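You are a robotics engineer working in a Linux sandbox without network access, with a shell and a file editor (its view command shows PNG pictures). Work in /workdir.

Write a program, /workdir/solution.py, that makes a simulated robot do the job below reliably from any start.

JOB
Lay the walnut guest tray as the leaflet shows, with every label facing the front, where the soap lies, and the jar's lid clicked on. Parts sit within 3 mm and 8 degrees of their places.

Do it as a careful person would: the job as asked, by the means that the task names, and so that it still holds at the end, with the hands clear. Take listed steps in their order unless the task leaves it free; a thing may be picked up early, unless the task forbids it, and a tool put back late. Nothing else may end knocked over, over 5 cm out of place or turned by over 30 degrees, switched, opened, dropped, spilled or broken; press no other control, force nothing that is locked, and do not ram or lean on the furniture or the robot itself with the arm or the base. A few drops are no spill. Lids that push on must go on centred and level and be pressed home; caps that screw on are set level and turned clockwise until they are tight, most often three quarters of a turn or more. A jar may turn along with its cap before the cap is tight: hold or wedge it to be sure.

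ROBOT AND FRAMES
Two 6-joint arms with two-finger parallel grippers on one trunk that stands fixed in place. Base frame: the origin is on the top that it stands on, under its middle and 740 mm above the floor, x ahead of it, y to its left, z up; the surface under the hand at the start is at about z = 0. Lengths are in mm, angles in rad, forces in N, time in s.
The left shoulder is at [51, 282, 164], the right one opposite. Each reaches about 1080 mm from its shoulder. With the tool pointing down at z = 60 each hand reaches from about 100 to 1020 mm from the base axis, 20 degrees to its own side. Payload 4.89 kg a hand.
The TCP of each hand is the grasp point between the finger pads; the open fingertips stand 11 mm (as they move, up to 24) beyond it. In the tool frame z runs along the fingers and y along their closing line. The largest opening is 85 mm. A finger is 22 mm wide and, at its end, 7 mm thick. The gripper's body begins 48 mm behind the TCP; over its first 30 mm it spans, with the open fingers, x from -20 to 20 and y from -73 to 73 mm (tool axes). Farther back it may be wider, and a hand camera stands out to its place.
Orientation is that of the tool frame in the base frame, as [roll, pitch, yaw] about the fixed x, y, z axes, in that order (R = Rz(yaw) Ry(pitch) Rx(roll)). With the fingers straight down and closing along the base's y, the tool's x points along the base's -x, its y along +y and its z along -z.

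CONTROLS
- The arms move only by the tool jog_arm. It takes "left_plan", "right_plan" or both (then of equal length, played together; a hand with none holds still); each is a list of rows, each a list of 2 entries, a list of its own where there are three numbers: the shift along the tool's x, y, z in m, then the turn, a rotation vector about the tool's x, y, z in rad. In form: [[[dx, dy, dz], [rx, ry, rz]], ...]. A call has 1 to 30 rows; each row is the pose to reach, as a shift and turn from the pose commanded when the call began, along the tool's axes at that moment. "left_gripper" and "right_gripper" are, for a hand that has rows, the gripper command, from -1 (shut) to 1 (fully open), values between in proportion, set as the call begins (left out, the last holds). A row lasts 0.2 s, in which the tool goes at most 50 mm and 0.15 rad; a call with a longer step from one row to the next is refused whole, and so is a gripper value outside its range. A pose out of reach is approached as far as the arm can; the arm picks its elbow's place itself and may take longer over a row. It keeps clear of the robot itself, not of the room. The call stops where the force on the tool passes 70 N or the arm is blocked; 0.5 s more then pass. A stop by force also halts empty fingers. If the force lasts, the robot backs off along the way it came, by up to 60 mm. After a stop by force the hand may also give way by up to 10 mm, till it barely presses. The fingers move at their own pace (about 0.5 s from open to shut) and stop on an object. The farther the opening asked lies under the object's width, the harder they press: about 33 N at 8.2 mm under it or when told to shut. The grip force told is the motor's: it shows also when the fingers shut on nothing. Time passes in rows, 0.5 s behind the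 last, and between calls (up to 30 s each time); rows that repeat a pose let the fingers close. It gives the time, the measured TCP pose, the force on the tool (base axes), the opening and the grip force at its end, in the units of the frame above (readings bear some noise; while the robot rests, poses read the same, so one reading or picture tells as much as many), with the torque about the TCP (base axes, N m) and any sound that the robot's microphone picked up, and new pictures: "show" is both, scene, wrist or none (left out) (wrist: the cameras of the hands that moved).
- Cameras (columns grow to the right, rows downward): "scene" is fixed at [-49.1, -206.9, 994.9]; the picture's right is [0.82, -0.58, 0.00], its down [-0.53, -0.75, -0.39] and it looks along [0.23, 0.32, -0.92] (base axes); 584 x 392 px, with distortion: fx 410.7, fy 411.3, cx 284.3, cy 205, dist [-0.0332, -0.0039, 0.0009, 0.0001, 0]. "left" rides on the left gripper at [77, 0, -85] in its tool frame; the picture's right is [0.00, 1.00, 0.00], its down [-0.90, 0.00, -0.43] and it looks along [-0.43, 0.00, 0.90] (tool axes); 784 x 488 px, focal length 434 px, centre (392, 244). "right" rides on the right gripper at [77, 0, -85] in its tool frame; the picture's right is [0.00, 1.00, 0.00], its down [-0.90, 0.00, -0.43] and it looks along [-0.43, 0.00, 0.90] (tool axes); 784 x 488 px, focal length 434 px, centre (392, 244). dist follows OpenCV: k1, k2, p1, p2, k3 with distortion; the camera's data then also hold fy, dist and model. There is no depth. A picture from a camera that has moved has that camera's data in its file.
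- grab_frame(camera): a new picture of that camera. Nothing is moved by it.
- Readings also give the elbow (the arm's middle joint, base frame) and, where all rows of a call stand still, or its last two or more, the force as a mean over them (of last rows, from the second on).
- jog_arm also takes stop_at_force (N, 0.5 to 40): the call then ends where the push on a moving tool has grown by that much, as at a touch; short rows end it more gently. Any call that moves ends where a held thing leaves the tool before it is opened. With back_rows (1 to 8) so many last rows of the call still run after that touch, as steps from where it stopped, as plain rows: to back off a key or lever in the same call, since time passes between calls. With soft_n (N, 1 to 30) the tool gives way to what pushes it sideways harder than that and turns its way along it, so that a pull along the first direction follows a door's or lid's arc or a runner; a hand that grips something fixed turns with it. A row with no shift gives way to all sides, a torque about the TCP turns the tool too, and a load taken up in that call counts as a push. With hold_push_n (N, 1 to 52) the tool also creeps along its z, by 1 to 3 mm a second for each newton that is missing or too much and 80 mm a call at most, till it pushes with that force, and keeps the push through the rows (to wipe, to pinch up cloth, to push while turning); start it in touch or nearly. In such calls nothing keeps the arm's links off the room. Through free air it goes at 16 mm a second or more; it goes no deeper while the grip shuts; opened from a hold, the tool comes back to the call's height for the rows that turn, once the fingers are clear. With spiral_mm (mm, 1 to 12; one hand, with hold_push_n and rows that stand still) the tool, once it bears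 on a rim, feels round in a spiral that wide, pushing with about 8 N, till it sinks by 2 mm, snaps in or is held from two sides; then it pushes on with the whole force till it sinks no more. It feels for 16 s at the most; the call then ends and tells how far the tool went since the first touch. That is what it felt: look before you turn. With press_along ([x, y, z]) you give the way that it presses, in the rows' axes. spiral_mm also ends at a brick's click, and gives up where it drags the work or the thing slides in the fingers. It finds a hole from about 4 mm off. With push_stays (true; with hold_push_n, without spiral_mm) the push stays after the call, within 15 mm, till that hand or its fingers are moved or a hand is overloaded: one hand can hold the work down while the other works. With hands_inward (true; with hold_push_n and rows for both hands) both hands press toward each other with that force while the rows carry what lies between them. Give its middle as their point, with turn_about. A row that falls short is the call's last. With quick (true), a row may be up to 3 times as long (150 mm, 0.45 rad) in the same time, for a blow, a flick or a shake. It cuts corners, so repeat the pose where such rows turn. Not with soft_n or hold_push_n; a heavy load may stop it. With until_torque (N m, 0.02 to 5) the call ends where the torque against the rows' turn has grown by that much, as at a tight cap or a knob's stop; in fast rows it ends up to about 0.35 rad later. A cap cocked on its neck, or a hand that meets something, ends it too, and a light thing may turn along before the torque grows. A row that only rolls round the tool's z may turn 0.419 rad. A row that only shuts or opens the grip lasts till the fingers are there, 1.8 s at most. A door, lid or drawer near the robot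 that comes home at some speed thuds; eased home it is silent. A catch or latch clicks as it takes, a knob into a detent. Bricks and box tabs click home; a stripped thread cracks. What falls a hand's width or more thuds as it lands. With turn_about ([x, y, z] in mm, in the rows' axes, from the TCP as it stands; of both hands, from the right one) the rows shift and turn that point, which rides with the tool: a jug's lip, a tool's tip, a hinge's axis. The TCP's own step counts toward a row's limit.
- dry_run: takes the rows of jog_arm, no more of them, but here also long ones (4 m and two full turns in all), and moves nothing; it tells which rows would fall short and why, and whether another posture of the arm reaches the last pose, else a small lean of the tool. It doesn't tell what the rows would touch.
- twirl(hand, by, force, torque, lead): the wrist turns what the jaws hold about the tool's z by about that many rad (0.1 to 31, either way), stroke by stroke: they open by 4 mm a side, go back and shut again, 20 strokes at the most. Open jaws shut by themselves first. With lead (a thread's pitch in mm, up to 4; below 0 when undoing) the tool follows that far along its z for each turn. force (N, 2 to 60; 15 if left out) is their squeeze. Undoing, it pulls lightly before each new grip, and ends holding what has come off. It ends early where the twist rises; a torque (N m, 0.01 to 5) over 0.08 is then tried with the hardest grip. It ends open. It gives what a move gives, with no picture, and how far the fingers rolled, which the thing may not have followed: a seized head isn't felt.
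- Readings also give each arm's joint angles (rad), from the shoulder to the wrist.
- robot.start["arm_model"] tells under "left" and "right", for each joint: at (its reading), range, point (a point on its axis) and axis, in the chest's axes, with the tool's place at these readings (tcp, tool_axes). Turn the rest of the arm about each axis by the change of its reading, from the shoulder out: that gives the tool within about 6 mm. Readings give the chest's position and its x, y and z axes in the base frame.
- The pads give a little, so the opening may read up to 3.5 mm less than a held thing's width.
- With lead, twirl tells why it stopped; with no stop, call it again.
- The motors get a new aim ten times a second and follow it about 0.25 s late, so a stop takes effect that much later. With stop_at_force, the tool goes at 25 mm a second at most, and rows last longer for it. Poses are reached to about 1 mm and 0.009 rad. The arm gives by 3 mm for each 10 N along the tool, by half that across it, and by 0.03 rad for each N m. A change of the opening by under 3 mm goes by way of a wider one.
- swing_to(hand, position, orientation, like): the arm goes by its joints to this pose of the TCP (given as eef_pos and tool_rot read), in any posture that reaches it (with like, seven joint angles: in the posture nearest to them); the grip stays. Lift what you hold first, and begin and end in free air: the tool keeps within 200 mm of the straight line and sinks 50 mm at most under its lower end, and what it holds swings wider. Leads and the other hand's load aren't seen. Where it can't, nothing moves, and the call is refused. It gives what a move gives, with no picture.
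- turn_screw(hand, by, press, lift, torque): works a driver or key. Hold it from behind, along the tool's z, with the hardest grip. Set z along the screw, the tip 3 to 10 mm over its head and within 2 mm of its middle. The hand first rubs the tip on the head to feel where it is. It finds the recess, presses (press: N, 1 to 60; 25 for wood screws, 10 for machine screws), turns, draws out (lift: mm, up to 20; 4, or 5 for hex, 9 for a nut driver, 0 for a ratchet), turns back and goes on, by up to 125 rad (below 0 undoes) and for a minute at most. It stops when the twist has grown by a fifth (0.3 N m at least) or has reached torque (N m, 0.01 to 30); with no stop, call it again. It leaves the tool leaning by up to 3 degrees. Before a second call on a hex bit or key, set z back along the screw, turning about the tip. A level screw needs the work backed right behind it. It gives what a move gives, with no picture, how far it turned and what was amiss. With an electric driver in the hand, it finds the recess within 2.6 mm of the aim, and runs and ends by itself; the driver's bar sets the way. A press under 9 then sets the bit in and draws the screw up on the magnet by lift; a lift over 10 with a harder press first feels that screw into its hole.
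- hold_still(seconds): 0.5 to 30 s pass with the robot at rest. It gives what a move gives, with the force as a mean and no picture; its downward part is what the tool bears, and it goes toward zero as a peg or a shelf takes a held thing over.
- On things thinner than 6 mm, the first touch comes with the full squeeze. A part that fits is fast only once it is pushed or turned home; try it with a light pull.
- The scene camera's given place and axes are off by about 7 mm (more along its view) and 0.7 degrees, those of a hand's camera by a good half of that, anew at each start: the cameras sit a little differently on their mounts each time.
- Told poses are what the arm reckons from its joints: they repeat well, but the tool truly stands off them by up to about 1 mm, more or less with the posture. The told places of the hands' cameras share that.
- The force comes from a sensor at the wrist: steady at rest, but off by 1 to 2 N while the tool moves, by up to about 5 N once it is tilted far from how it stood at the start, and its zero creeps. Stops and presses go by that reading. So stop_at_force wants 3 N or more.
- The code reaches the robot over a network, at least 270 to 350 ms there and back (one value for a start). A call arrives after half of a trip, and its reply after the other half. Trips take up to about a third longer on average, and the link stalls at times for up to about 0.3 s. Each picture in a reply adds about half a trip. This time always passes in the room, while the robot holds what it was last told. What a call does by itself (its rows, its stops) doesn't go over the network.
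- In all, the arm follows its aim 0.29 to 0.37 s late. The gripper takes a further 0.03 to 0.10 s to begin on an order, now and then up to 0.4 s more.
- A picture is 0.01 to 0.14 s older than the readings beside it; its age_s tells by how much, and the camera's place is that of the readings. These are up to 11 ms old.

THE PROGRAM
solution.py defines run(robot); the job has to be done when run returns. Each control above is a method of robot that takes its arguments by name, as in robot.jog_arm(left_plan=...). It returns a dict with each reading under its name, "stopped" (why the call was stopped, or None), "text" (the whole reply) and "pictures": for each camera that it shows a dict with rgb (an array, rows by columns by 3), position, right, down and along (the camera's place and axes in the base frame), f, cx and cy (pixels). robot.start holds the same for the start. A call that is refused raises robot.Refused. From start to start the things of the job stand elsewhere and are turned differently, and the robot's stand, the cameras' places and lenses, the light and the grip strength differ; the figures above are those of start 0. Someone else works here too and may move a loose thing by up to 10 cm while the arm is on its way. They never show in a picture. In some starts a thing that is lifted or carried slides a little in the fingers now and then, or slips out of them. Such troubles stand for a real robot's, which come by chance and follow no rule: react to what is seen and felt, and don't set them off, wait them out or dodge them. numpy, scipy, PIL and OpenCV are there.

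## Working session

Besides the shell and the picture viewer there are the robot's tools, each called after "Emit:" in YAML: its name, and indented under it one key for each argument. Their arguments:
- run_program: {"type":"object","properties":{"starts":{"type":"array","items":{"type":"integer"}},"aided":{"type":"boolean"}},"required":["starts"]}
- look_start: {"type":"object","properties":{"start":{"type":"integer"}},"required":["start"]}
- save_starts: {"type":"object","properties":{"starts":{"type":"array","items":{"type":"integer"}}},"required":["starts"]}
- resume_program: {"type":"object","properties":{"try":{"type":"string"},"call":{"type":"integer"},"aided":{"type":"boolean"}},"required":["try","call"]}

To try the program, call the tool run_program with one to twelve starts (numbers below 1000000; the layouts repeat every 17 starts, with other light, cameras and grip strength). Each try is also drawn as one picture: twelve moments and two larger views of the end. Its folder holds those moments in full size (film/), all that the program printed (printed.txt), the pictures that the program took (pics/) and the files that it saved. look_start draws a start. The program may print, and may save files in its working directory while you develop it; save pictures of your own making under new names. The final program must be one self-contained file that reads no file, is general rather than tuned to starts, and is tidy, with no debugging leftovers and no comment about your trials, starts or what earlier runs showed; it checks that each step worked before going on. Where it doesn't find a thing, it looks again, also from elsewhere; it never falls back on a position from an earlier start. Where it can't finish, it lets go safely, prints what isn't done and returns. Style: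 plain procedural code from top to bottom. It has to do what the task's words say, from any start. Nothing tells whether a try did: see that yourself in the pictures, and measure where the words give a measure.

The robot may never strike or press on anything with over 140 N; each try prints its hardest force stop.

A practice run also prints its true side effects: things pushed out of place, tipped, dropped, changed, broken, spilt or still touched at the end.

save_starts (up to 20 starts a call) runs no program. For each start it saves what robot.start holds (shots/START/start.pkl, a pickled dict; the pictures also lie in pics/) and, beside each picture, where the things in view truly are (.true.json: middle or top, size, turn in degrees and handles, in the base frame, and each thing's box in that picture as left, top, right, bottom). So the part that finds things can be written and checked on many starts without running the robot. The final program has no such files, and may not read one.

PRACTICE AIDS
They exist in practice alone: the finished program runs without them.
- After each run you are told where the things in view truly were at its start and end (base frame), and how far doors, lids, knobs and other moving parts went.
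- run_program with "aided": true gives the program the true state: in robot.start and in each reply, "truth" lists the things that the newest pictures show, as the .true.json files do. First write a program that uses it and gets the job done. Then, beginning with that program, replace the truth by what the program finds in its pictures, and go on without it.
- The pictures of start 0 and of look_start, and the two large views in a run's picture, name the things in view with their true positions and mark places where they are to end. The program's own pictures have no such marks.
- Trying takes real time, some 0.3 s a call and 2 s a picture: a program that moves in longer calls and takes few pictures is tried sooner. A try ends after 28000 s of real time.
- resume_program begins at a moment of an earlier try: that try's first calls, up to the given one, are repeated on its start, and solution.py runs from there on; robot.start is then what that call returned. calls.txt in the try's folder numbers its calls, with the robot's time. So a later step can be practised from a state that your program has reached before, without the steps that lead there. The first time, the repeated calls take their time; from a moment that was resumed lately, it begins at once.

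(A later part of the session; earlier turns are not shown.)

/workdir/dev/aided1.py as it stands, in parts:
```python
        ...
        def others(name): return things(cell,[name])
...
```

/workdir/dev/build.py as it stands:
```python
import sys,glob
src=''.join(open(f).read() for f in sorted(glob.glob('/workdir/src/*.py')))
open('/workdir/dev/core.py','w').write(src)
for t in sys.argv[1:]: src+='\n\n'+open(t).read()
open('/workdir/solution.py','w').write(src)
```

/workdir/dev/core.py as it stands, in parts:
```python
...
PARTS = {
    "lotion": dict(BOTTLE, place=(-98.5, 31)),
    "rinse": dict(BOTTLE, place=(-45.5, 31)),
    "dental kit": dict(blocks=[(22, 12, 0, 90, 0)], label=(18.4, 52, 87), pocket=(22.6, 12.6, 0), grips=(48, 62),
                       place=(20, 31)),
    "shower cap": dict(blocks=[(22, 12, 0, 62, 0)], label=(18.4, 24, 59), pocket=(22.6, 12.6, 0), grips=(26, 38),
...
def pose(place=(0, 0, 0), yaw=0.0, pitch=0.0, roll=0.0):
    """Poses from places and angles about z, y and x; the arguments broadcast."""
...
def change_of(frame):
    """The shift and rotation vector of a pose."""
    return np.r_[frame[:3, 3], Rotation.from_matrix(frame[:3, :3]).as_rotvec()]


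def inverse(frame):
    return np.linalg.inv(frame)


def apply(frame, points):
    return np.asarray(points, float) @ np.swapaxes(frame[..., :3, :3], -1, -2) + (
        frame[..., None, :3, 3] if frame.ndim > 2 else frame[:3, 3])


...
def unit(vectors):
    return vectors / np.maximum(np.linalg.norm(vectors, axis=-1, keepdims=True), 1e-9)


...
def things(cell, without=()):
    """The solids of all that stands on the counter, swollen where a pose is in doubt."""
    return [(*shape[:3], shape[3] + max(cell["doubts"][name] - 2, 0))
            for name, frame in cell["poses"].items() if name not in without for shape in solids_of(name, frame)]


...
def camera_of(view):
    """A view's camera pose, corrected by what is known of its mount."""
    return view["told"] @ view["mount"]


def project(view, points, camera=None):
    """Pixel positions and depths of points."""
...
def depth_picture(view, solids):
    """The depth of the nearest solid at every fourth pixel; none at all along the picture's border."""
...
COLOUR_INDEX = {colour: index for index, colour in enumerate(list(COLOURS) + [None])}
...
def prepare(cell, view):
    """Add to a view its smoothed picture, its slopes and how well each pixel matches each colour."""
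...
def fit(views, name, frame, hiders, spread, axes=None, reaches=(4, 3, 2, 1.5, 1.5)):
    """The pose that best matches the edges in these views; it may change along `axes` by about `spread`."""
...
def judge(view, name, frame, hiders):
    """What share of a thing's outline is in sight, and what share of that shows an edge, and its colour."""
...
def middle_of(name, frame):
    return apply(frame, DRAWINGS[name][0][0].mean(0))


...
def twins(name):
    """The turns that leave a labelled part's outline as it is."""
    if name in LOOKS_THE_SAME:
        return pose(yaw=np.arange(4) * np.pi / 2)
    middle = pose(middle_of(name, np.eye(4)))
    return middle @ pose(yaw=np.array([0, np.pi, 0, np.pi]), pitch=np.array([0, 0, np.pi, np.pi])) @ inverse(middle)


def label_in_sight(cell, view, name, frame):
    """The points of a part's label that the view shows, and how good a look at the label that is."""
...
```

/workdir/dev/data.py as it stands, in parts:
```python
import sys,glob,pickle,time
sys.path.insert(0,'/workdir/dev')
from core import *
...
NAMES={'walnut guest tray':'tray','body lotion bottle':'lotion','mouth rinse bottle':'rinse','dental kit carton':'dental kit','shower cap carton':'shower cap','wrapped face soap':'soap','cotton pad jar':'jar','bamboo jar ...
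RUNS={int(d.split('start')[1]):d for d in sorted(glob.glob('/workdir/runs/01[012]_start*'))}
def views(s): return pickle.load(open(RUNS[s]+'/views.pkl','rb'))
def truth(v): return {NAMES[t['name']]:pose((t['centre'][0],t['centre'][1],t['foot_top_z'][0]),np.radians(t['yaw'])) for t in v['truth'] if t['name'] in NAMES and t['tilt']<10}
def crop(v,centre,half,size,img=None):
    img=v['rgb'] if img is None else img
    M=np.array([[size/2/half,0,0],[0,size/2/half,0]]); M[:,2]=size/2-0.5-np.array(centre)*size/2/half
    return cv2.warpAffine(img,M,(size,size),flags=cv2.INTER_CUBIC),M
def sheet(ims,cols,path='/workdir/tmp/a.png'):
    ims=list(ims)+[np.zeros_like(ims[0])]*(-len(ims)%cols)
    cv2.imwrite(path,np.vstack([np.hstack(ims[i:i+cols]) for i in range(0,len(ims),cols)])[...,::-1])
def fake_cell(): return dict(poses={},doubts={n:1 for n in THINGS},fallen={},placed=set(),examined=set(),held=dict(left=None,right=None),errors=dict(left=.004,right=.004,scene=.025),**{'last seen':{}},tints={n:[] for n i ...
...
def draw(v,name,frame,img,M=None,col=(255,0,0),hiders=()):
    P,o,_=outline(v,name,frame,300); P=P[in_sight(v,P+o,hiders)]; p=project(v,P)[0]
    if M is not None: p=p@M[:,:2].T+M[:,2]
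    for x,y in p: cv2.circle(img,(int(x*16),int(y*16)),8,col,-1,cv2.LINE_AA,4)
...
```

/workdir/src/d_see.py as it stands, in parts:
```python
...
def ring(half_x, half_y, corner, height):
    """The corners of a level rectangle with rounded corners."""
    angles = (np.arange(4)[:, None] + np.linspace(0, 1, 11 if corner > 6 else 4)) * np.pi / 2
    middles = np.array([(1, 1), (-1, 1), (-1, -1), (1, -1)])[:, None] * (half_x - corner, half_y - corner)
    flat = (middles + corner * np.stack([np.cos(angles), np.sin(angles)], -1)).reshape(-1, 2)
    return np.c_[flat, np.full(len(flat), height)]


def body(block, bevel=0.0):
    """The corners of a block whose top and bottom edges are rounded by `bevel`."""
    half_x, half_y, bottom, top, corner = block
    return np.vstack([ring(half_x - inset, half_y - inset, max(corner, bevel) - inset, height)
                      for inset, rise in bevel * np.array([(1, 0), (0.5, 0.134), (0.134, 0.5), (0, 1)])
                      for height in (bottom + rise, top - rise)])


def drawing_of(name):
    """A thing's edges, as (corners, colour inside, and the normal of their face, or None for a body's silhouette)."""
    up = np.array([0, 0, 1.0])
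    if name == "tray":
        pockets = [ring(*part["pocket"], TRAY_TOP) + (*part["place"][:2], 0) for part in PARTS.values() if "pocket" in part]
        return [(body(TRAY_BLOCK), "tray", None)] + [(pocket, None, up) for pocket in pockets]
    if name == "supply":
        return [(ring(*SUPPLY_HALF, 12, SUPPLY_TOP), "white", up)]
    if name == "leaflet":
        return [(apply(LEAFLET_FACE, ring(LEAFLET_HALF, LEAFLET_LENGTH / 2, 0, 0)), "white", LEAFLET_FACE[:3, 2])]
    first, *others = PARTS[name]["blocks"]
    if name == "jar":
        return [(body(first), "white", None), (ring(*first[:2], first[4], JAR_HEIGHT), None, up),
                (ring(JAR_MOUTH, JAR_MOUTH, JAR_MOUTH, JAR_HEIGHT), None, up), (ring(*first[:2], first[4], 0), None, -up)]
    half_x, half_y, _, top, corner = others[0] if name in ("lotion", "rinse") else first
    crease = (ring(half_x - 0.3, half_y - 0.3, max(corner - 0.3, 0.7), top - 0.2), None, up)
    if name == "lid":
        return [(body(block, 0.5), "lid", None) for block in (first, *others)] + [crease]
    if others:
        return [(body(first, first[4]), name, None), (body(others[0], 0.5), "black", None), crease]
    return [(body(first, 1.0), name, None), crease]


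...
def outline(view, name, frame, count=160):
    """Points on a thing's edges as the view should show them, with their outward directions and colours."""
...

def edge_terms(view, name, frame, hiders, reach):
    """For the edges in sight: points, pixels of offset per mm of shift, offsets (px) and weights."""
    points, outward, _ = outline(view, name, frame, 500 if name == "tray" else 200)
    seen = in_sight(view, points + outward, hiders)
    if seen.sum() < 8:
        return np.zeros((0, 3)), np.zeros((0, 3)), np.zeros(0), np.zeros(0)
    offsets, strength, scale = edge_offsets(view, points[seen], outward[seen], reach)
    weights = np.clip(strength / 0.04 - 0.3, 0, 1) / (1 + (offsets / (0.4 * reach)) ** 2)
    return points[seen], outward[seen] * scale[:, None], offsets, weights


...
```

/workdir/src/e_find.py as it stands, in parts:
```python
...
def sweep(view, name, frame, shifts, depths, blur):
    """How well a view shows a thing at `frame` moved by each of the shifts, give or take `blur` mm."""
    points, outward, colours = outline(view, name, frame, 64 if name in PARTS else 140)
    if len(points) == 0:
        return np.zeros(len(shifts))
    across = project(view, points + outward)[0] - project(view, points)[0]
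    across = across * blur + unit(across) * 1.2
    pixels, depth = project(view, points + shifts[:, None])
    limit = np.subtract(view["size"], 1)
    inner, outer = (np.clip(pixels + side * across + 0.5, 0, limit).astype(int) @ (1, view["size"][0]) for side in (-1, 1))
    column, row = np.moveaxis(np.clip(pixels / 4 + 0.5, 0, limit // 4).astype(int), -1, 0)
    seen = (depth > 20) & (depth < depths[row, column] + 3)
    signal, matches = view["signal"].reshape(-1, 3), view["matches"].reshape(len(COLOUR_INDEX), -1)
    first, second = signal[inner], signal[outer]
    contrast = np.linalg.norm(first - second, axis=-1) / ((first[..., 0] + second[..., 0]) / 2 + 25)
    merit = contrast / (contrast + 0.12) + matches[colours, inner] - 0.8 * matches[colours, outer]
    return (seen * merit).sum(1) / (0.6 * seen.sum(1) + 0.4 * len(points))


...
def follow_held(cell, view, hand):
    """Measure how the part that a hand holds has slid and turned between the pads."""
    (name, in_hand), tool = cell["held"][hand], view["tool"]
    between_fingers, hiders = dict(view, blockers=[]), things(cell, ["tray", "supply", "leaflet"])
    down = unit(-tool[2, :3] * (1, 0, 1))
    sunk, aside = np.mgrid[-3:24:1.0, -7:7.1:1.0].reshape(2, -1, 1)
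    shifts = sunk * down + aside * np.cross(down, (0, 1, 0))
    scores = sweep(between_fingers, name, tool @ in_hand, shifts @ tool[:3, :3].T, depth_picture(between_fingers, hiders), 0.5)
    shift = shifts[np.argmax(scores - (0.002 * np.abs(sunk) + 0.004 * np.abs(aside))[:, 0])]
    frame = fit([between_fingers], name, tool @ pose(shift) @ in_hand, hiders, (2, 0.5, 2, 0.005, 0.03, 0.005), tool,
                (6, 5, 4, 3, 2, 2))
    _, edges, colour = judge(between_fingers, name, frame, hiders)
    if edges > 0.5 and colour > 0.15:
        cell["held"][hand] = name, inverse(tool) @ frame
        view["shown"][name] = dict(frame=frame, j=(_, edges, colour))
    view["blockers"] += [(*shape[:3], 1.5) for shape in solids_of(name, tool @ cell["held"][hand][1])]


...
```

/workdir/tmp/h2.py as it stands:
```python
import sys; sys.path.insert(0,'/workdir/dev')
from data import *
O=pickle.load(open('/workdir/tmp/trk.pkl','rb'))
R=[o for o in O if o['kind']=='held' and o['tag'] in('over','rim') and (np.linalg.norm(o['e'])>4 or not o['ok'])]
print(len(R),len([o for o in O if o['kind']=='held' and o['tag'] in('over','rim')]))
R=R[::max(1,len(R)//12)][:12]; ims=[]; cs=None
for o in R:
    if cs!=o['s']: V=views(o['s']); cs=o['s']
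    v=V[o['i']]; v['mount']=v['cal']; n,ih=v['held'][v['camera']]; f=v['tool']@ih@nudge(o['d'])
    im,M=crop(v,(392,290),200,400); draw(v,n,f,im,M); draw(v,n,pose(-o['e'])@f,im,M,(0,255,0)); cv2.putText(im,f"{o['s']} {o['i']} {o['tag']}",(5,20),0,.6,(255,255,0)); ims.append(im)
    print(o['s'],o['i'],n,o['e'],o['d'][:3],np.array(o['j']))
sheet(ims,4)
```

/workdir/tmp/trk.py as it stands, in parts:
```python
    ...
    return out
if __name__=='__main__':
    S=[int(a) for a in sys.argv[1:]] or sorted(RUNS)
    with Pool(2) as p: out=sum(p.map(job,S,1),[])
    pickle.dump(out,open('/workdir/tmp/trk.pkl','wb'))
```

View /workdir/tmp/a.png

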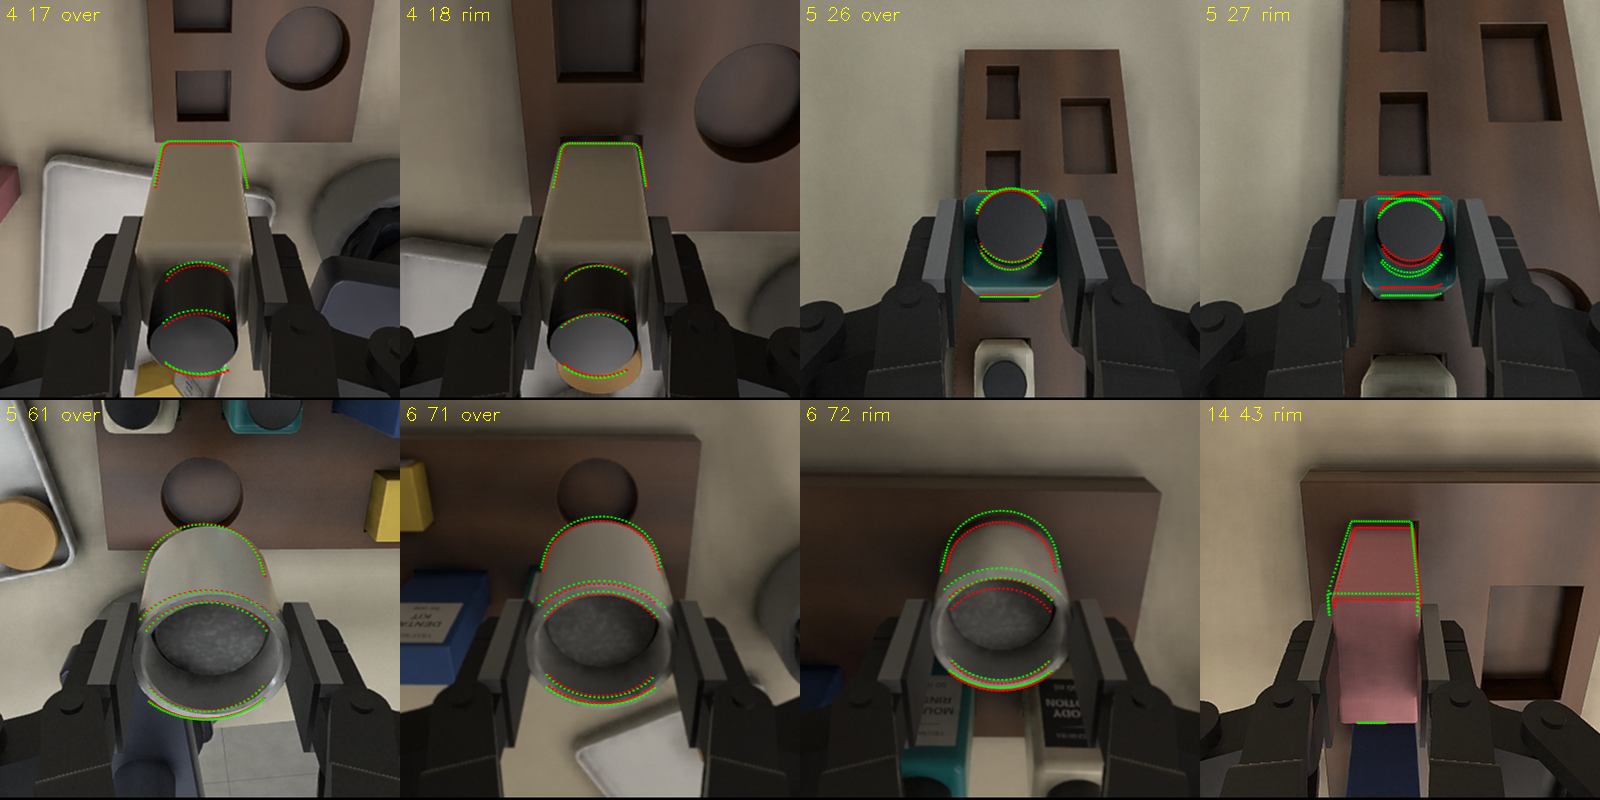

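```bash
cd /workdir && cat > tmp/j.py <<'E'
import sys; sys.path.insert(0,'/workdir/dev')
from data import *
ims=[]
for s,i in ((5,61),(6,71),(9,None),(13,None),(4,17),(4,18)):
    V=views(s)
    v=V[i] if i else [v for v in V if v['tag']=='gripped jar'][0]; v['mount']=v['cal']; n,ih=v['held'][v['camera']]; f=v['tool']@ih
    cell=fake_cell(); prepare(cell,V[3]) ; prepare(cell,v); b=dict(v,blockers=[])
    g=fit([b],n,f,[],(.6,.5,.6,.002,.008,.002),v['tool'],(6,5,4,3,2,2))
    print(s,change_of(inverse(f)@g),judge(b,n,g,[]))
    im,M=crop(v,project(v,middle_of(n,f))[0]+(0,20),130,520); im=np.clip(im*1.4,0,255).astype(np.uint8); draw(b,n,g,im,M); ims.append(im)
sheet(ims,3)
E
python tmp/j.py
```

```text
5 [-1.57 -0.45 -0.1   0.    0.   -0.  ] (np.float64(1.0), np.float32(0.79550296), np.float64(0.4308659144810268))
6 [-0.39  0.74 -0.96  0.01 -0.    0.  ] (np.float64(1.0), np.float32(0.606364), np.float64(0.44741741125134454))
9 [ 0.42  0.61 -0.7   0.   -0.   -0.  ] (np.float64(1.0), np.float32(0.91809404), np.float64(0.9943404659148185))
13 [-0.19  0.84 -0.33  0.   -0.    0.  ] (np.float64(1.0), np.float32(0.9348485), np.float64(0.9525609776593637))
4 [ 0.76  1.25 -0.12  0.   -0.01  0.  ] (np.float64(1.0), np.float32(0.58391786), np.float64(0.6652907678636454))
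4 [ 0.58  1.51 -0.1  -0.   -0.    0.  ] (np.float64(1.0), np.float32(0.89925504), np.float64(0.5678370847540387))
```

View /workdir/tmp/a.png

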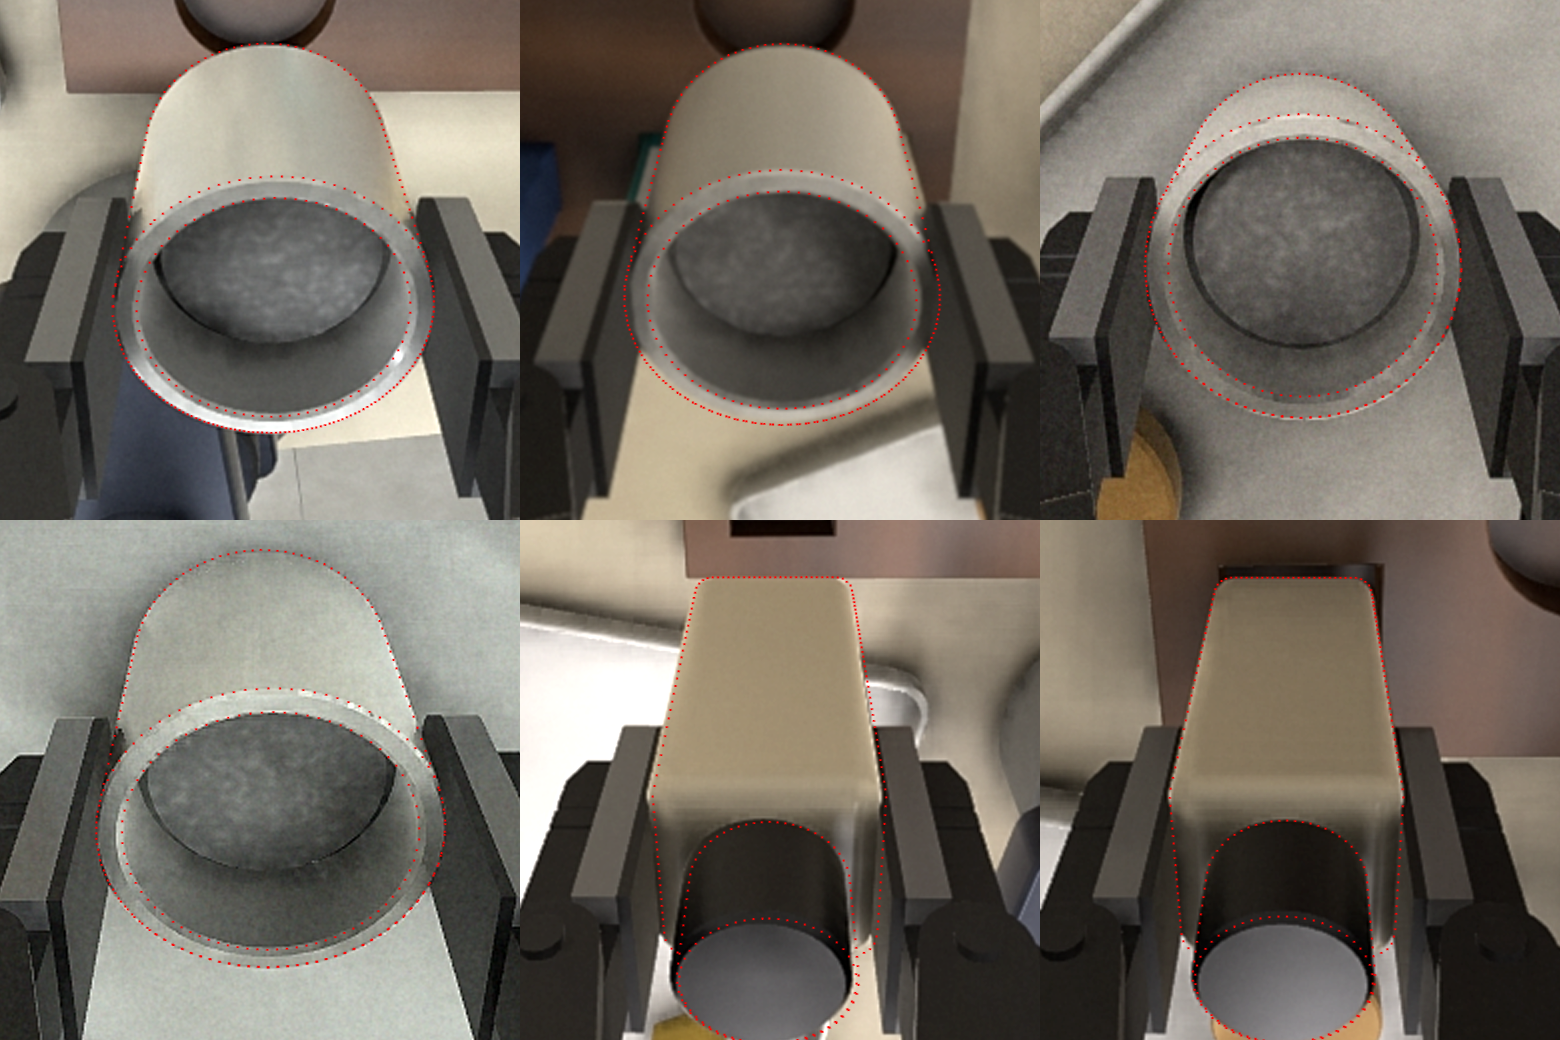

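```bash
cd /workdir && python - <<'E'
p='src/d_see.py'; s=open(p).read()
s=s.replace('''    crease = (ring(half_x - 0.3, half_y - 0.3, max(corner - 0.3, 0.7), top - 0.2), None, up)''','''    crease = (ring(half_x - 0.4, half_y - 0.4, max(corner - 0.4, 0.6), top), None, up)''')
s=s.replace('(body(others[0], 0.5), "black", None)','(body(others[0], 1.0), "black", None)')
open(p,'w').write(s)
p='src/e_find.py'; s=open(p).read()
a=s.index('    sunk, aside = np.mgrid'); b=s.index('    _, edges, colour = judge(between')
s=s[:a]+'''    sunk, aside, across = np.mgrid[-3:24:1.0, -7:7.1:1.0, -1.6:1.7:0.8].reshape(3, -1, 1)
    shifts = sunk * down + aside * np.cross(down, (0, 1, 0)) + across * (0, 1, 0)
    scores = sweep(between_fingers, name, tool @ in_hand, shifts @ tool[:3, :3].T, depth_picture(between_fingers, hiders), 0.4)
    shift = shifts[np.argmax(scores - (0.004 * np.abs(sunk) + 0.008 * np.abs(aside))[:, 0])]
    frame = fit([between_fingers], name, tool @ pose(shift) @ in_hand, hiders, (0.7, 0.7, 1, 0.002, 0.008, 0.002), tool,
                (5, 4, 3, 2.5, 2, 2))
'''+s[b:]
open(p,'w').write(s)
E
cat > tmp/rel.py <<'E'
import sys; sys.path.insert(0,'/workdir/dev')
from data import *
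from multiprocessing import Pool
cv2.setNumThreads(1)
def job(s):
    V=views(s); cell=fake_cell(); out=[]; rnd=np.random.default_rng(s); run=None
    for i,v in enumerate(V):
        if v['cal'] is None or (s,v['camera']) in((6,'left'),(10,'right'),(15,'left')): continue
        tag=v['tag'].split()[0]; h=v['camera']; held=v['held'][h]
        if tag not in('tray','over','rim','in','stuck') : run=None; continue
        v['mount']=v['cal']; v['shown']={}; T=dict(v['T']); cell['held']=dict(v['held'])
        if held: T.pop(held[0],None)
        cell['poses']=T; prepare(cell,v); v['blockers']=list(v['blockers'])
        if not held: continue
        if run is None: run=(held[0],pose(rnd.uniform(-1,1,3)*(1,0,.5))@held[1])
        cell['held'][h]=run; follow_held(cell,v,h); run=cell['held'][h]; n=held[0]; f=v['tool']@run[1]
        t=[t for t in v['truth'] if NAMES.get(t['name'])==n]
        if not t: continue
        top=max(b[3] for b in PARTS[n]['blocks']); hd=things(cell,['tray'])
        t0=T['tray']@pose((*rnd.uniform(-1,1,2),0),rnd.uniform(-1,1)*.005)
        tr=fit([v],'tray',t0,hd,(2,2,.5,.001,.001,.02),reaches=(6,5,4,3,2,2))
        rel=None
        if 'place' in PARTS[n]: rel=change_of(inverse(tr@pose((*PARTS[n]['place'],6)))@f)
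        out.append(dict(kind='held',s=s,i=i,n=n,tag=tag,ok=n in v['shown'],e=apply(f,[(0,0,top/2)])[0]-t[0]['centre'],d=change_of(inverse(held[1])@run[1]),j=v['shown'].get(n,{}).get('j',(0,0,0)),rel=rel,jt=judge(v,'tray',tr,hd)))
    return out
if __name__=='__main__':
    with Pool(2) as p: O=sum(p.map(job,sorted(RUNS),1),[])
    pickle.dump(O,open('/workdir/tmp/trk.pkl','wb'))
    for n in PARTS:
        R=[o for o in O if o['n']==n]
        e=np.array([o['e'] for o in R]); print(n,len(R),sum(o['ok'] for o in R),'xy',np.percentile(np.hypot(e[:,0],e[:,1]),[50,90,100]),'z',np.percentile(abs(e[:,2]),[50,90,100]),'j',np.percentile([o['j'][1] for o in R],[0,10]))
        r=np.array([o['rel'] for o in R if o['tag']=='in' and o['rel'] is not None and np.hypot(*o['rel'][:2])<12])
        if len(r): print('    in pocket',np.sort(np.abs(r[:,:2]).max(1)).round(1),'z',np.sort(r[:,2]).round(1)[[0,1,-2,-1]])
    print(np.percentile([o['jt'] for o in O if o['tag']=='rim' and o['rel'] is not None and np.hypot(*o['rel'][:2])<12],[0,5,25,50],axis=0))
E
python dev/build.py; export OMP_NUM_THREADS=1 OPENBLAS_NUM_THREADS=1; python tmp/rel.py
```

```text
lotion 48 48 xy [0.8  1.57 1.9 ] z [0.38 0.83 1.54] j [0.7  0.76]
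    in pocket [0.1 0.3 0.5 0.6 0.7 0.7 0.8 0.9 1.  1.  1.  1.1 1.2 1.6 2.2] z [-0.8 -0.6  0.1  0.4]
rinse 44 44 xy [0.92 1.59 2.57] z [0.61 1.46 5.44] j [0.69 0.78]
    in pocket [0.3 0.4 0.6 0.6 0.6 0.7 0.8 0.8 0.8 0.8 1.  1.2 1.3] z [-5.1 -1.8 -0.1 -0.1]
dental kit 41 41 xy [0.78 2.85 5.23] z [0.49 1.72 3.86] j [0.6  0.82]
    in pocket [0.2 0.4 0.4 0.5 0.7 0.9 0.9 1.1 1.3 3.7 4.2 4.3 5.1] z [-3.7 -2.7 -0.3 -0.1]
shower cap 35 35 xy [ 1.27  3.75 10.33] z [ 0.66  2.09 10.24] j [0.5  0.65]
    in pocket [ 0.1  0.6  0.6  0.9  1.2  1.7  1.9  4.5  4.7 11.1] z [-9.8 -3.   0.2  0.3]
soap 56 56 xy [0.93 1.38 2.2 ] z [0.58 1.15 1.6 ] j [0.69 0.82]
    in pocket [0.1 0.2 0.3 0.4 0.5 0.6 0.8 1.2 1.4 1.8] z [-0.1  0.   0.8  1.3]
jar 37 37 xy [0.83 1.77 2.34] z [0.43 0.82 1.05] j [0.68 0.75]
    in pocket [0.8 0.9 1.1 1.1 1.2 1.2 1.3 1.3 1.3 1.7 1.8 2.5] z [-1.2 -1.1  0.3  0.4]
lid 22 22 xy [0.77 1.27 1.85] z [0.62 1.1  1.18] j [0.72 0.74]
[[0.11 0.56 0.2 ]
 [0.19 0.75 0.4 ]
 [0.23 0.83 0.62]
 [0.28 0.89 0.95]]
```

```bash
cd /workdir && sed -i "s/np.linalg.norm(o\['e'\])>4/np.linalg.norm(o['e'])>2.4/; s/draw(v,n,f,im,M); draw(v,n,pose(-o\['e'\])@f,im,M,(0,255,0))/im=np.clip(im*1.3,0,255).astype(np.uint8); draw(dict(v,blockers=[]),n,f,im,M)/; s/crop(v,(392,290),200,400)/crop(v,project(v,middle_of(n,f))[0]+(0,15),150,400)/" tmp/h2.py; python tmp/h2.py
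```

```text
10 178
3 31 shower cap [-0.4  -2.62  0.04] [ 2.76 -0.69 -0.5 ] [1.   0.62 0.91]
3 32 shower cap [ 0.38 -2.48 -0.64] [ 3.16 -0.54 -5.46] [0.67 0.78 0.79]
5 27 rinse [-0.89 -2.41 -4.23] [  2.41  -0.58 -11.47] [1.   0.79 0.81]
5 34 dental kit [ 1.12 -2.04 -1.26] [ 1.51  0.8  -8.97] [1.   0.84 0.91]
5 42 shower cap [ 0.59  6.46 -6.7 ] [-7.08 -0.92 -9.71] [1.   0.5  0.87]
5 43 shower cap [ 0.51  6.92 -6.94] [-7.26 -1.01 -9.85] [1.   0.57 0.85]
11 33 dental kit [ 0.2  -2.84 -0.27] [ 3.69 -0.59 -4.8 ] [1.   0.86 0.95]
11 34 dental kit [-0.98 -3.4  -0.5 ] [ 4.   -0.83 -4.46] [0.91 0.87 0.91]
13 41 shower cap [ 0.73 -2.17 -2.  ] [ 3.04  0.24 -1.7 ] [1.   0.83 0.89]
13 42 shower cap [ 0.25 -2.42 -1.14] [ 3.6  -0.02 -1.44] [1.   0.91 0.86]
```

View /workdir/tmp/a.png

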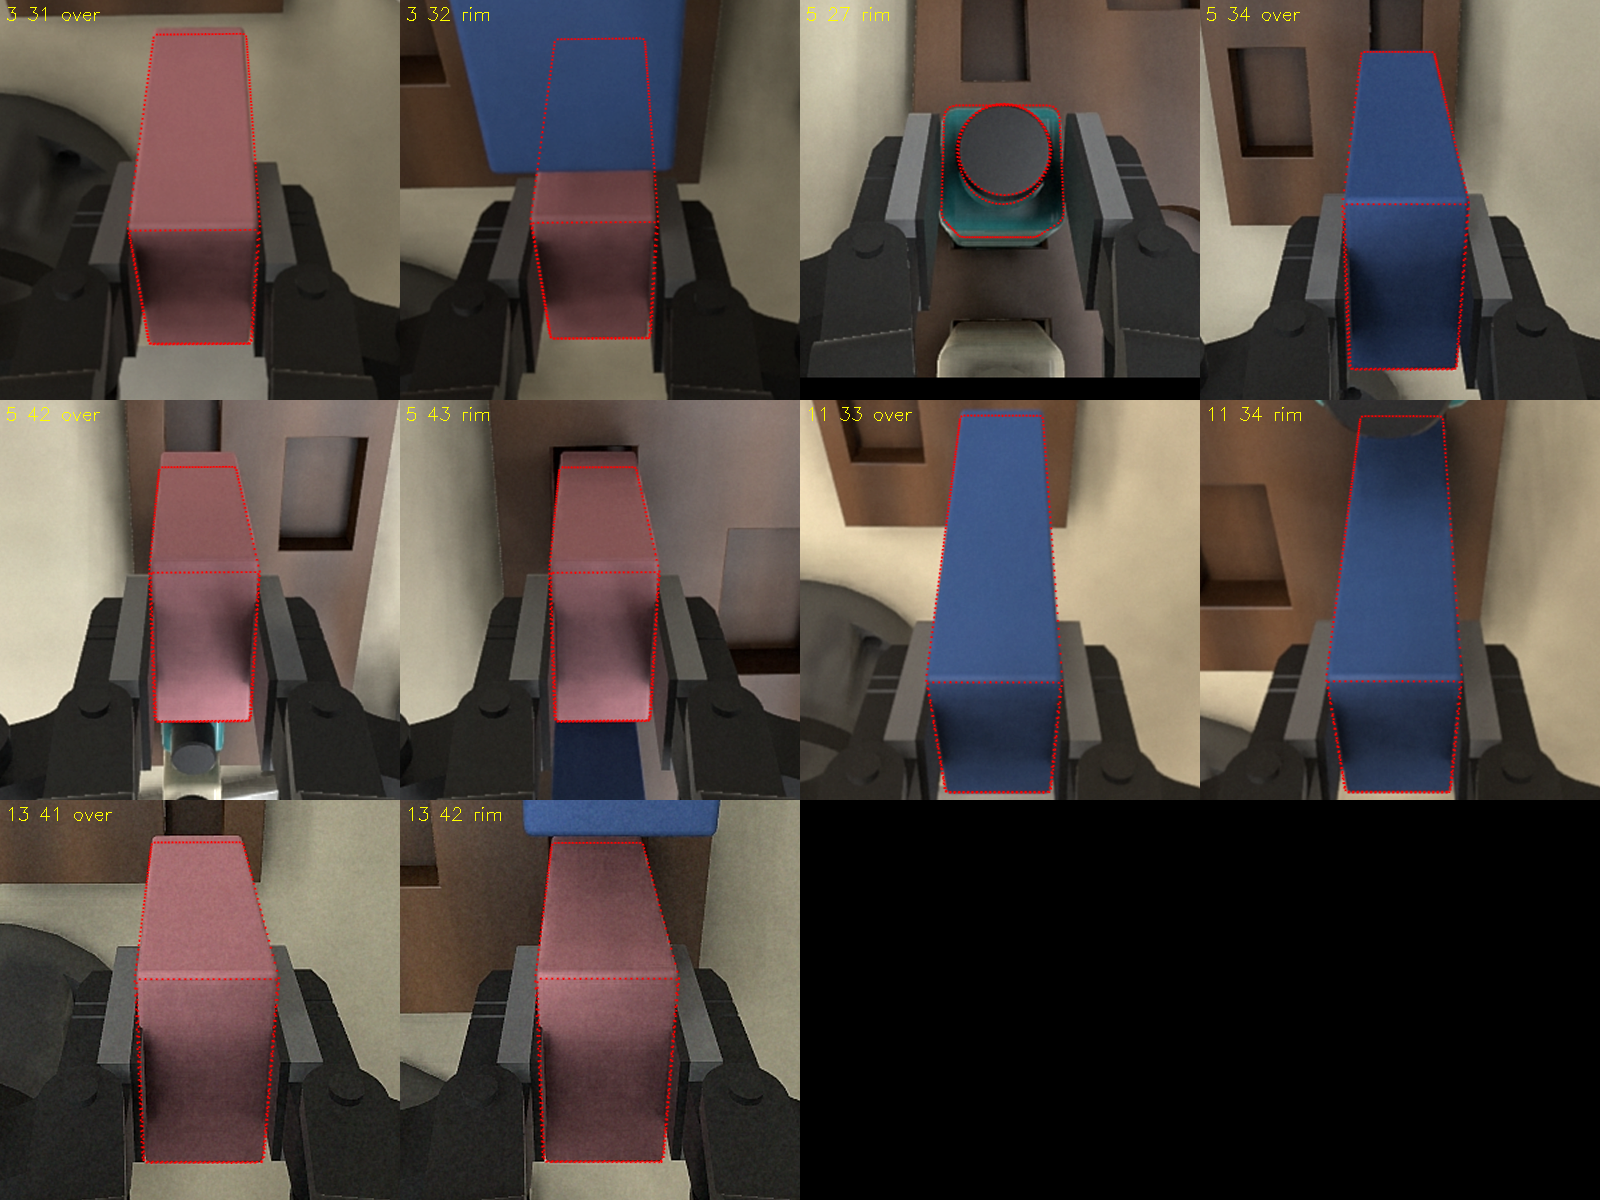

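```bash
cd /workdir && python - <<'E'
p='src/d_see.py'; s=open(p).read()
s=s.replace('''    weights = np.clip(strength / 0.04 - 0.3, 0, 1) / (1 + (offsets / (0.4 * reach)) ** 2)
''','''    weights = trust(view, outward[seen]) * np.clip(strength / 0.04 - 0.3, 0, 1) / (1 + (offsets / (0.4 * reach)) ** 2)
''')
s=s.replace('''def edge_terms(''','''def trust(view, outward):
    """The weights of edges: little for those of a held part that run along the pads, which blur them."""
    return 1 - 0.9 * (outward @ view.get("closing line", np.zeros(3))) ** 2


def edge_terms(''')
s=s.replace("ring(half_x - 0.4, half_y - 0.4, max(corner - 0.4, 0.6), top)","ring(half_x - 0.6, half_y - 0.6, max(corner - 0.6, 0.4), top)")
open(p,'w').write(s)
p='src/e_find.py'; s=open(p).read()
s=s.replace('''    seen = (depth > 20) & (depth < depths[row, column] + 3)
''','''    seen = trust(view, outward) * (depth > 20) * (depth < depths[row, column] + 3)
''').replace("0.4 * len(points))","0.4 * trust(view, outward).sum())")
s=s.replace("outline(view, name, frame, 64 if name in PARTS else 140)","outline(view, name, frame, 80 if name in PARTS else 140)")
s=s.replace('''dict(view, blockers=[]), things''','''view | {"blockers": [], "closing line": tool[:3, 1]}, things''')
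s=s.replace("(0.7, 0.7, 1, 0.002, 0.008, 0.002)","(1, 1.5, 1.5, 0.003, 0.012, 0.003)")
open(p,'w').write(s)
E
sed -i "s/R=\[o for o in O if o\['n'\]==n\]/R=[o for o in O if o['n']==n and o['tag']!='in']/; s/for o in R if o\['tag'\]=='in' and/for o in O if o['n']==n and o['tag']=='in' and/" tmp/rel.py
python dev/build.py; export OMP_NUM_THREADS=1 OPENBLAS_NUM_THREADS=1; python tmp/rel.py; python tmp/h2.py
```

```text
lotion 33 33 xy [0.93 1.7  1.95] z [0.53 1.33 1.61] j [0.76 0.82]
    in pocket [0.1 0.3 0.6 0.6 0.7 0.7 0.8 0.8 1.  1.  1.1 2.1 2.2 5.7 8.2] z [-6.7 -3.8  0.5  0.9]
rinse 31 31 xy [1.14 2.28 4.32] z [ 0.42  1.54 10.5 ] j [0.56 0.8 ]
    in pocket [0.4 0.5 0.6 0.6 0.7 0.8 0.8 0.9 2.4 2.7 3.4 5.2 7.1] z [-9.2 -7.  -0.4  1.9]
dental kit 28 28 xy [0.87 1.41 4.63] z [0.61 1.07 2.3 ] j [0.73 0.79]
    in pocket [0.9 1.2 1.5 1.9 4.4 4.5 4.6 4.8 4.8 5.  5.  5.9 6. ] z [-5.7 -4.9 -0.2 -0.1]
shower cap 24 24 xy [0.86 1.45 6.04] z [0.71 1.58 5.97] j [0.56 0.67]
    in pocket [0.1 0.2 0.3 0.5 0.5 1.2 1.2 2.  5.2 6.6] z [-5.8 -5.5  1.   1.1]
soap 38 38 xy [1.04 1.62 1.83] z [0.75 1.6  2.07] j [0.68 0.84]
    in pocket [0.2 0.3 0.4 0.5 0.7 0.9 1.4 1.4 2.1 3.2] z [-0.2 -0.1  1.8  2. ]
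jar 25 25 xy [0.78 1.69 1.89] z [0.38 0.77 0.9 ] j [0.73 0.76]
    in pocket [0.5 0.8 0.8 0.9 1.  1.  1.1 1.1 1.1 1.3 1.8 1.8] z [-0.6 -0.5  0.4  0.7]
lid 15 15 xy [1.01 2.64 3.24] z [1.02 2.11 2.42] j [0.57 0.67]
[[0.11 0.57 0.2 ]
 [0.2  0.73 0.39]
 [0.23 0.83 0.62]
 [0.27 0.89 0.95]]
10 178
1 69 lid [-1.19 -1.19  1.72] [-0.53  0.74  1.83] [1.   0.8  0.63]
2 43 shower cap [-0.17  2.16  2.01] [-3.25 -0.59  1.92] [0.87 0.69 0.86]
4 54 soap [1.26 0.14 2.04] [-1.43  1.2  -1.05] [1.   0.83 0.98]
4 72 lid [1.23 2.94 2.38] [-0.29  3.13 -0.12] [1.   0.73 0.48]
5 26 rinse [ -0.27  -3.16 -10.5 ] [  4.97  -0.67 -13.09] [1.   0.63 0.72]
5 27 rinse [ -1.34  -4.1  -10.3 ] [  5.03  -0.82 -17.54] [1.   0.56 0.77]
7 30 dental kit [-0.55 -1.15  2.3 ] [-0.52  0.36  2.51] [1.   0.89 0.77]
11 34 dental kit [-0.95 -4.53 -0.91] [ 5.5  -0.9  -4.85] [0.91 0.91 0.91]
13 26 rinse [ 0.61  0.71 -2.31] [ 0.21  0.35 -1.81] [1.   0.79 0.64]
14 43 shower cap [-1.38  5.88 -5.97] [ -7.09  -0.93 -16.94] [1.   0.56 0.92]
```

```bash
cd /workdir && cat > tmp/t.py <<'E'
import sys; sys.path.insert(0,'/workdir/dev')
from data import *
for s in sorted(RUNS):
    V=views(s); out=[]; last=None
    for i,v in enumerate(V):
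        held=v['held'].get(v['camera'])
        if not held or v['tag'].split()[0] not in('over','rim'): last=None; continue
        n,ih=held; t=[t for t in v['truth'] if NAMES.get(t['name'])==n]
        if not t: continue
        tool=v['tool']; top=max(b[3] for b in PARTS[n]['blocks']); d=(t[0]['centre']-apply(tool@ih,[(0,0,top/2)])[0])
        down=unit(-tool[2,:3]*(1,0,1)); l=d@tool[:3,:3]; r=np.array([l@down,l@np.cross(down,(0,1,0))])
        if np.linalg.norm(r-(0 if last is None else last))>2.2: out.append(f"{n[:4]}/{v['tag'][0]} {r[0]:.0f},{r[1]:.0f} t{t[0]['tilt']} g{np.degrees(np.arctan2(down[0],down[2])):.0f}")
        last=r
    print(s,' | '.join(out))
E
python tmp/t.py
```

```text
0 
1 
2 
3 rins/o 7,-1 t1 g0 | show/r 5,0 t0 g17
4 soap/o 3,0 t1 g-17 | lid/o 3,-0 t0 g0
5 rins/o 3,-1 t0 g-46 | rins/r 7,-0 t2 g-46 | dent/o 8,-0 t0 g0 | show/o 3,1 t0 g0
6 rins/o 5,1 t0 g0 | dent/o 3,-0 t0 g-0 | show/r 3,0 t0 g0 | soap/o 3,0 t2 g18 | jar/o 3,-0 t0 g-0 | jar/r 12,1 t0 g0
7 show/o 2,3 t1 g-0 | soap/o 3,-1 t1 g17 | soap/o 4,-0 t1 g-1
8 
9 
10 rins/o 16,-1 t1 g0
11 rins/o 3,0 t0 g-0 | dent/o 5,0 t1 g17 | show/o 4,0 t0 g-17
12 
13 
14 rins/o 4,-0 t1 g-0 | dent/o 6,2 t0 g0 | show/o 8,1 t0 g-0 | show/r 11,1 t1 g-0 | soap/o 3,0 t0 g-0 | jar/r 3,0 t0 g-0
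15 loti/o 3,-0 t0 g0 | show/o 3,0 t0 g-0
16 
```

```bash
cd /workdir && python - <<'E'
p='src/e_find.py'; s=open(p).read()
a=s.index('    down = unit(-tool[2, :3]'); b=s.index('    _, edges, colour = judge(between')
s=s[:a]+'''    axes = tool @ pose(pitch=np.arctan2(-tool[2, 0], -tool[2, 2]))
    shifts = np.mgrid[-3:3.1:1.0, -1.6:1.7:0.8, -3:24:1.0].reshape(3, -1).T
    scores = sweep(between_fingers, name, tool @ in_hand, shifts @ axes[:3, :3].T, depth_picture(between_fingers, hiders), 0.4)
    shift = axes[:3, :3] @ shifts[np.argmax(scores - np.abs(shifts) @ (0.02, 0, 0.004))]
    frame = fit([between_fingers], name, pose(shift) @ tool @ in_hand, hiders, (0.3, 1, 1.5, 0.003, 0.008, 0.003), axes,
                (5, 4, 3, 2.5, 2, 2))
'''+s[b:]
open(p,'w').write(s)
p='src/d_see.py'; s=open(p).read()
s=s.replace("return 1 - 0.9 * (outward","return 1 - 0.75 * (outward")
open(p,'w').write(s)
E
python dev/build.py; export OMP_NUM_THREADS=1 OPENBLAS_NUM_THREADS=1; python tmp/rel.py | grep -v pocket; python tmp/h2.py
```

```text
lotion 33 33 xy [0.8  1.56 2.03] z [0.58 1.35 1.98] j [0.72 0.8 ]
rinse 31 31 xy [1.29 1.85 3.92] z [0.6  1.54 6.88] j [0.71 0.81]
dental kit 28 28 xy [0.61 1.58 3.26] z [0.49 1.01 1.21] j [0.77 0.81]
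shower cap 24 24 xy [0.87 1.44 1.76] z [0.41 0.9  1.61] j [0.63 0.68]
soap 38 38 xy [1.01 1.59 2.17] z [0.62 1.44 1.94] j [0.64 0.84]
jar 25 25 xy [0.84 1.62 1.83] z [0.43 0.85 1.02] j [0.71 0.74]
lid 15 15 xy [0.83 2.19 2.72] z [0.95 1.74 2.25] j [0.59 0.65]
[[0.11 0.53 0.2 ]
 [0.19 0.75 0.39]
 [0.23 0.83 0.62]
 [0.27 0.89 0.95]]
4 178
1 69 lid [-1.58 -1.35  2.25] [-0.47  1.24  2.36] [1.   0.75 0.63]
4 72 lid [0.97 2.54 1.9 ] [-0.28  2.66 -0.6 ] [1.   0.81 0.46]
5 27 rinse [-1.16 -3.74 -6.88] [  4.35  -0.68 -14.12] [1.   0.71 0.8 ]
11 34 dental kit [-0.97 -3.11 -0.3 ] [ 3.77 -0.79 -4.26] [0.91 0.9  0.92]
```

```bash
cd /workdir && cat > tmp/lab2.py <<'E'
import sys; sys.path.insert(0,'/workdir/dev')
from data import *
ims=[]; rows=[]
for s in sorted(RUNS):
    V=views(s); cell=fake_cell(); done=set()
    for i,v in enumerate(V):
        if v['cal'] is None or v['tag']=='start' or 'lotion' not in truth(v) or any(v['held'].values()): continue
        v['mount']=v['cal']; cell['poses']=v['T']; f=v['T']['lotion']
        if np.linalg.norm(camera_of(v)[:3,3]-f[:3,3])>480: continue
        W=[label_in_sight(cell,v,'lotion',g)[1] for g in f@twins('lotion')]
        if max(W)<.3: continue
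        if v['camera'] not in done: prepare(cell,[u for u in V if u['camera']==v['camera'] and u['tag']!='start'][0]); done.add(v['camera'])
        prepare(cell,v); f=fit([v],'lotion',f,things(cell,['lotion']),(1,1,.3,.001,.001,.02))
        for k,g in enumerate(f@twins('lotion')):
            P,w=label_in_sight(cell,v,'lotion',g)
            if w<.3: continue
            c,r=project(v,P)[0].round().astype(int).T; L=v['light'][r,c]; m=v['matches'][:,r,c].mean(1)
            rows.append((k==0,np.median(L),np.percentile(L,30),m[COLOUR_INDEX['black']],m[COLOUR_INDEX['lotion']],f[2,3]))
            if (k==0)!=(np.median(L)<-1.05) and len(ims)<10:
                im,M=crop(v,project(v,P.mean(0))[0],70,300); draw(v,'lotion',f,im,M); cv2.putText(im,f"{s} {i} k{k} {np.median(L):.1f}",(5,20),0,.6,(255,255,0)); ims.append(im)
        for k in('signal','matches','light'): v.pop(k)
R=np.array(rows)
for lab in(1,0): print(lab,(R[:,0]==lab).sum(),'\n',np.percentile(R[R[:,0]==lab][:,1:5],[0,3,10,50,90,97,100],axis=0).T)
sheet(ims,5)
E
python tmp/lab2.py
```

```text
1 40 
 [[-1.95 -1.81 -1.68 -1.48 -1.23 -1.01 -0.93]
 [-2.08 -2.01 -1.94 -1.65 -1.36 -1.26 -1.08]
 [ 0.59  0.61  0.64  0.85  0.96  0.97  0.98]
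 [ 0.    0.    0.    0.02  0.16  0.24  0.34]]
0 148 
 [[-1.29 -1.1  -0.89 -0.32 -0.11 -0.04  0.09]
 [-1.4  -1.2  -0.96 -0.37 -0.16 -0.08  0.05]
 [ 0.    0.    0.    0.    0.35  0.45  0.51]
 [ 0.    0.12  0.36  0.77  1.    1.    1.  ]]
```

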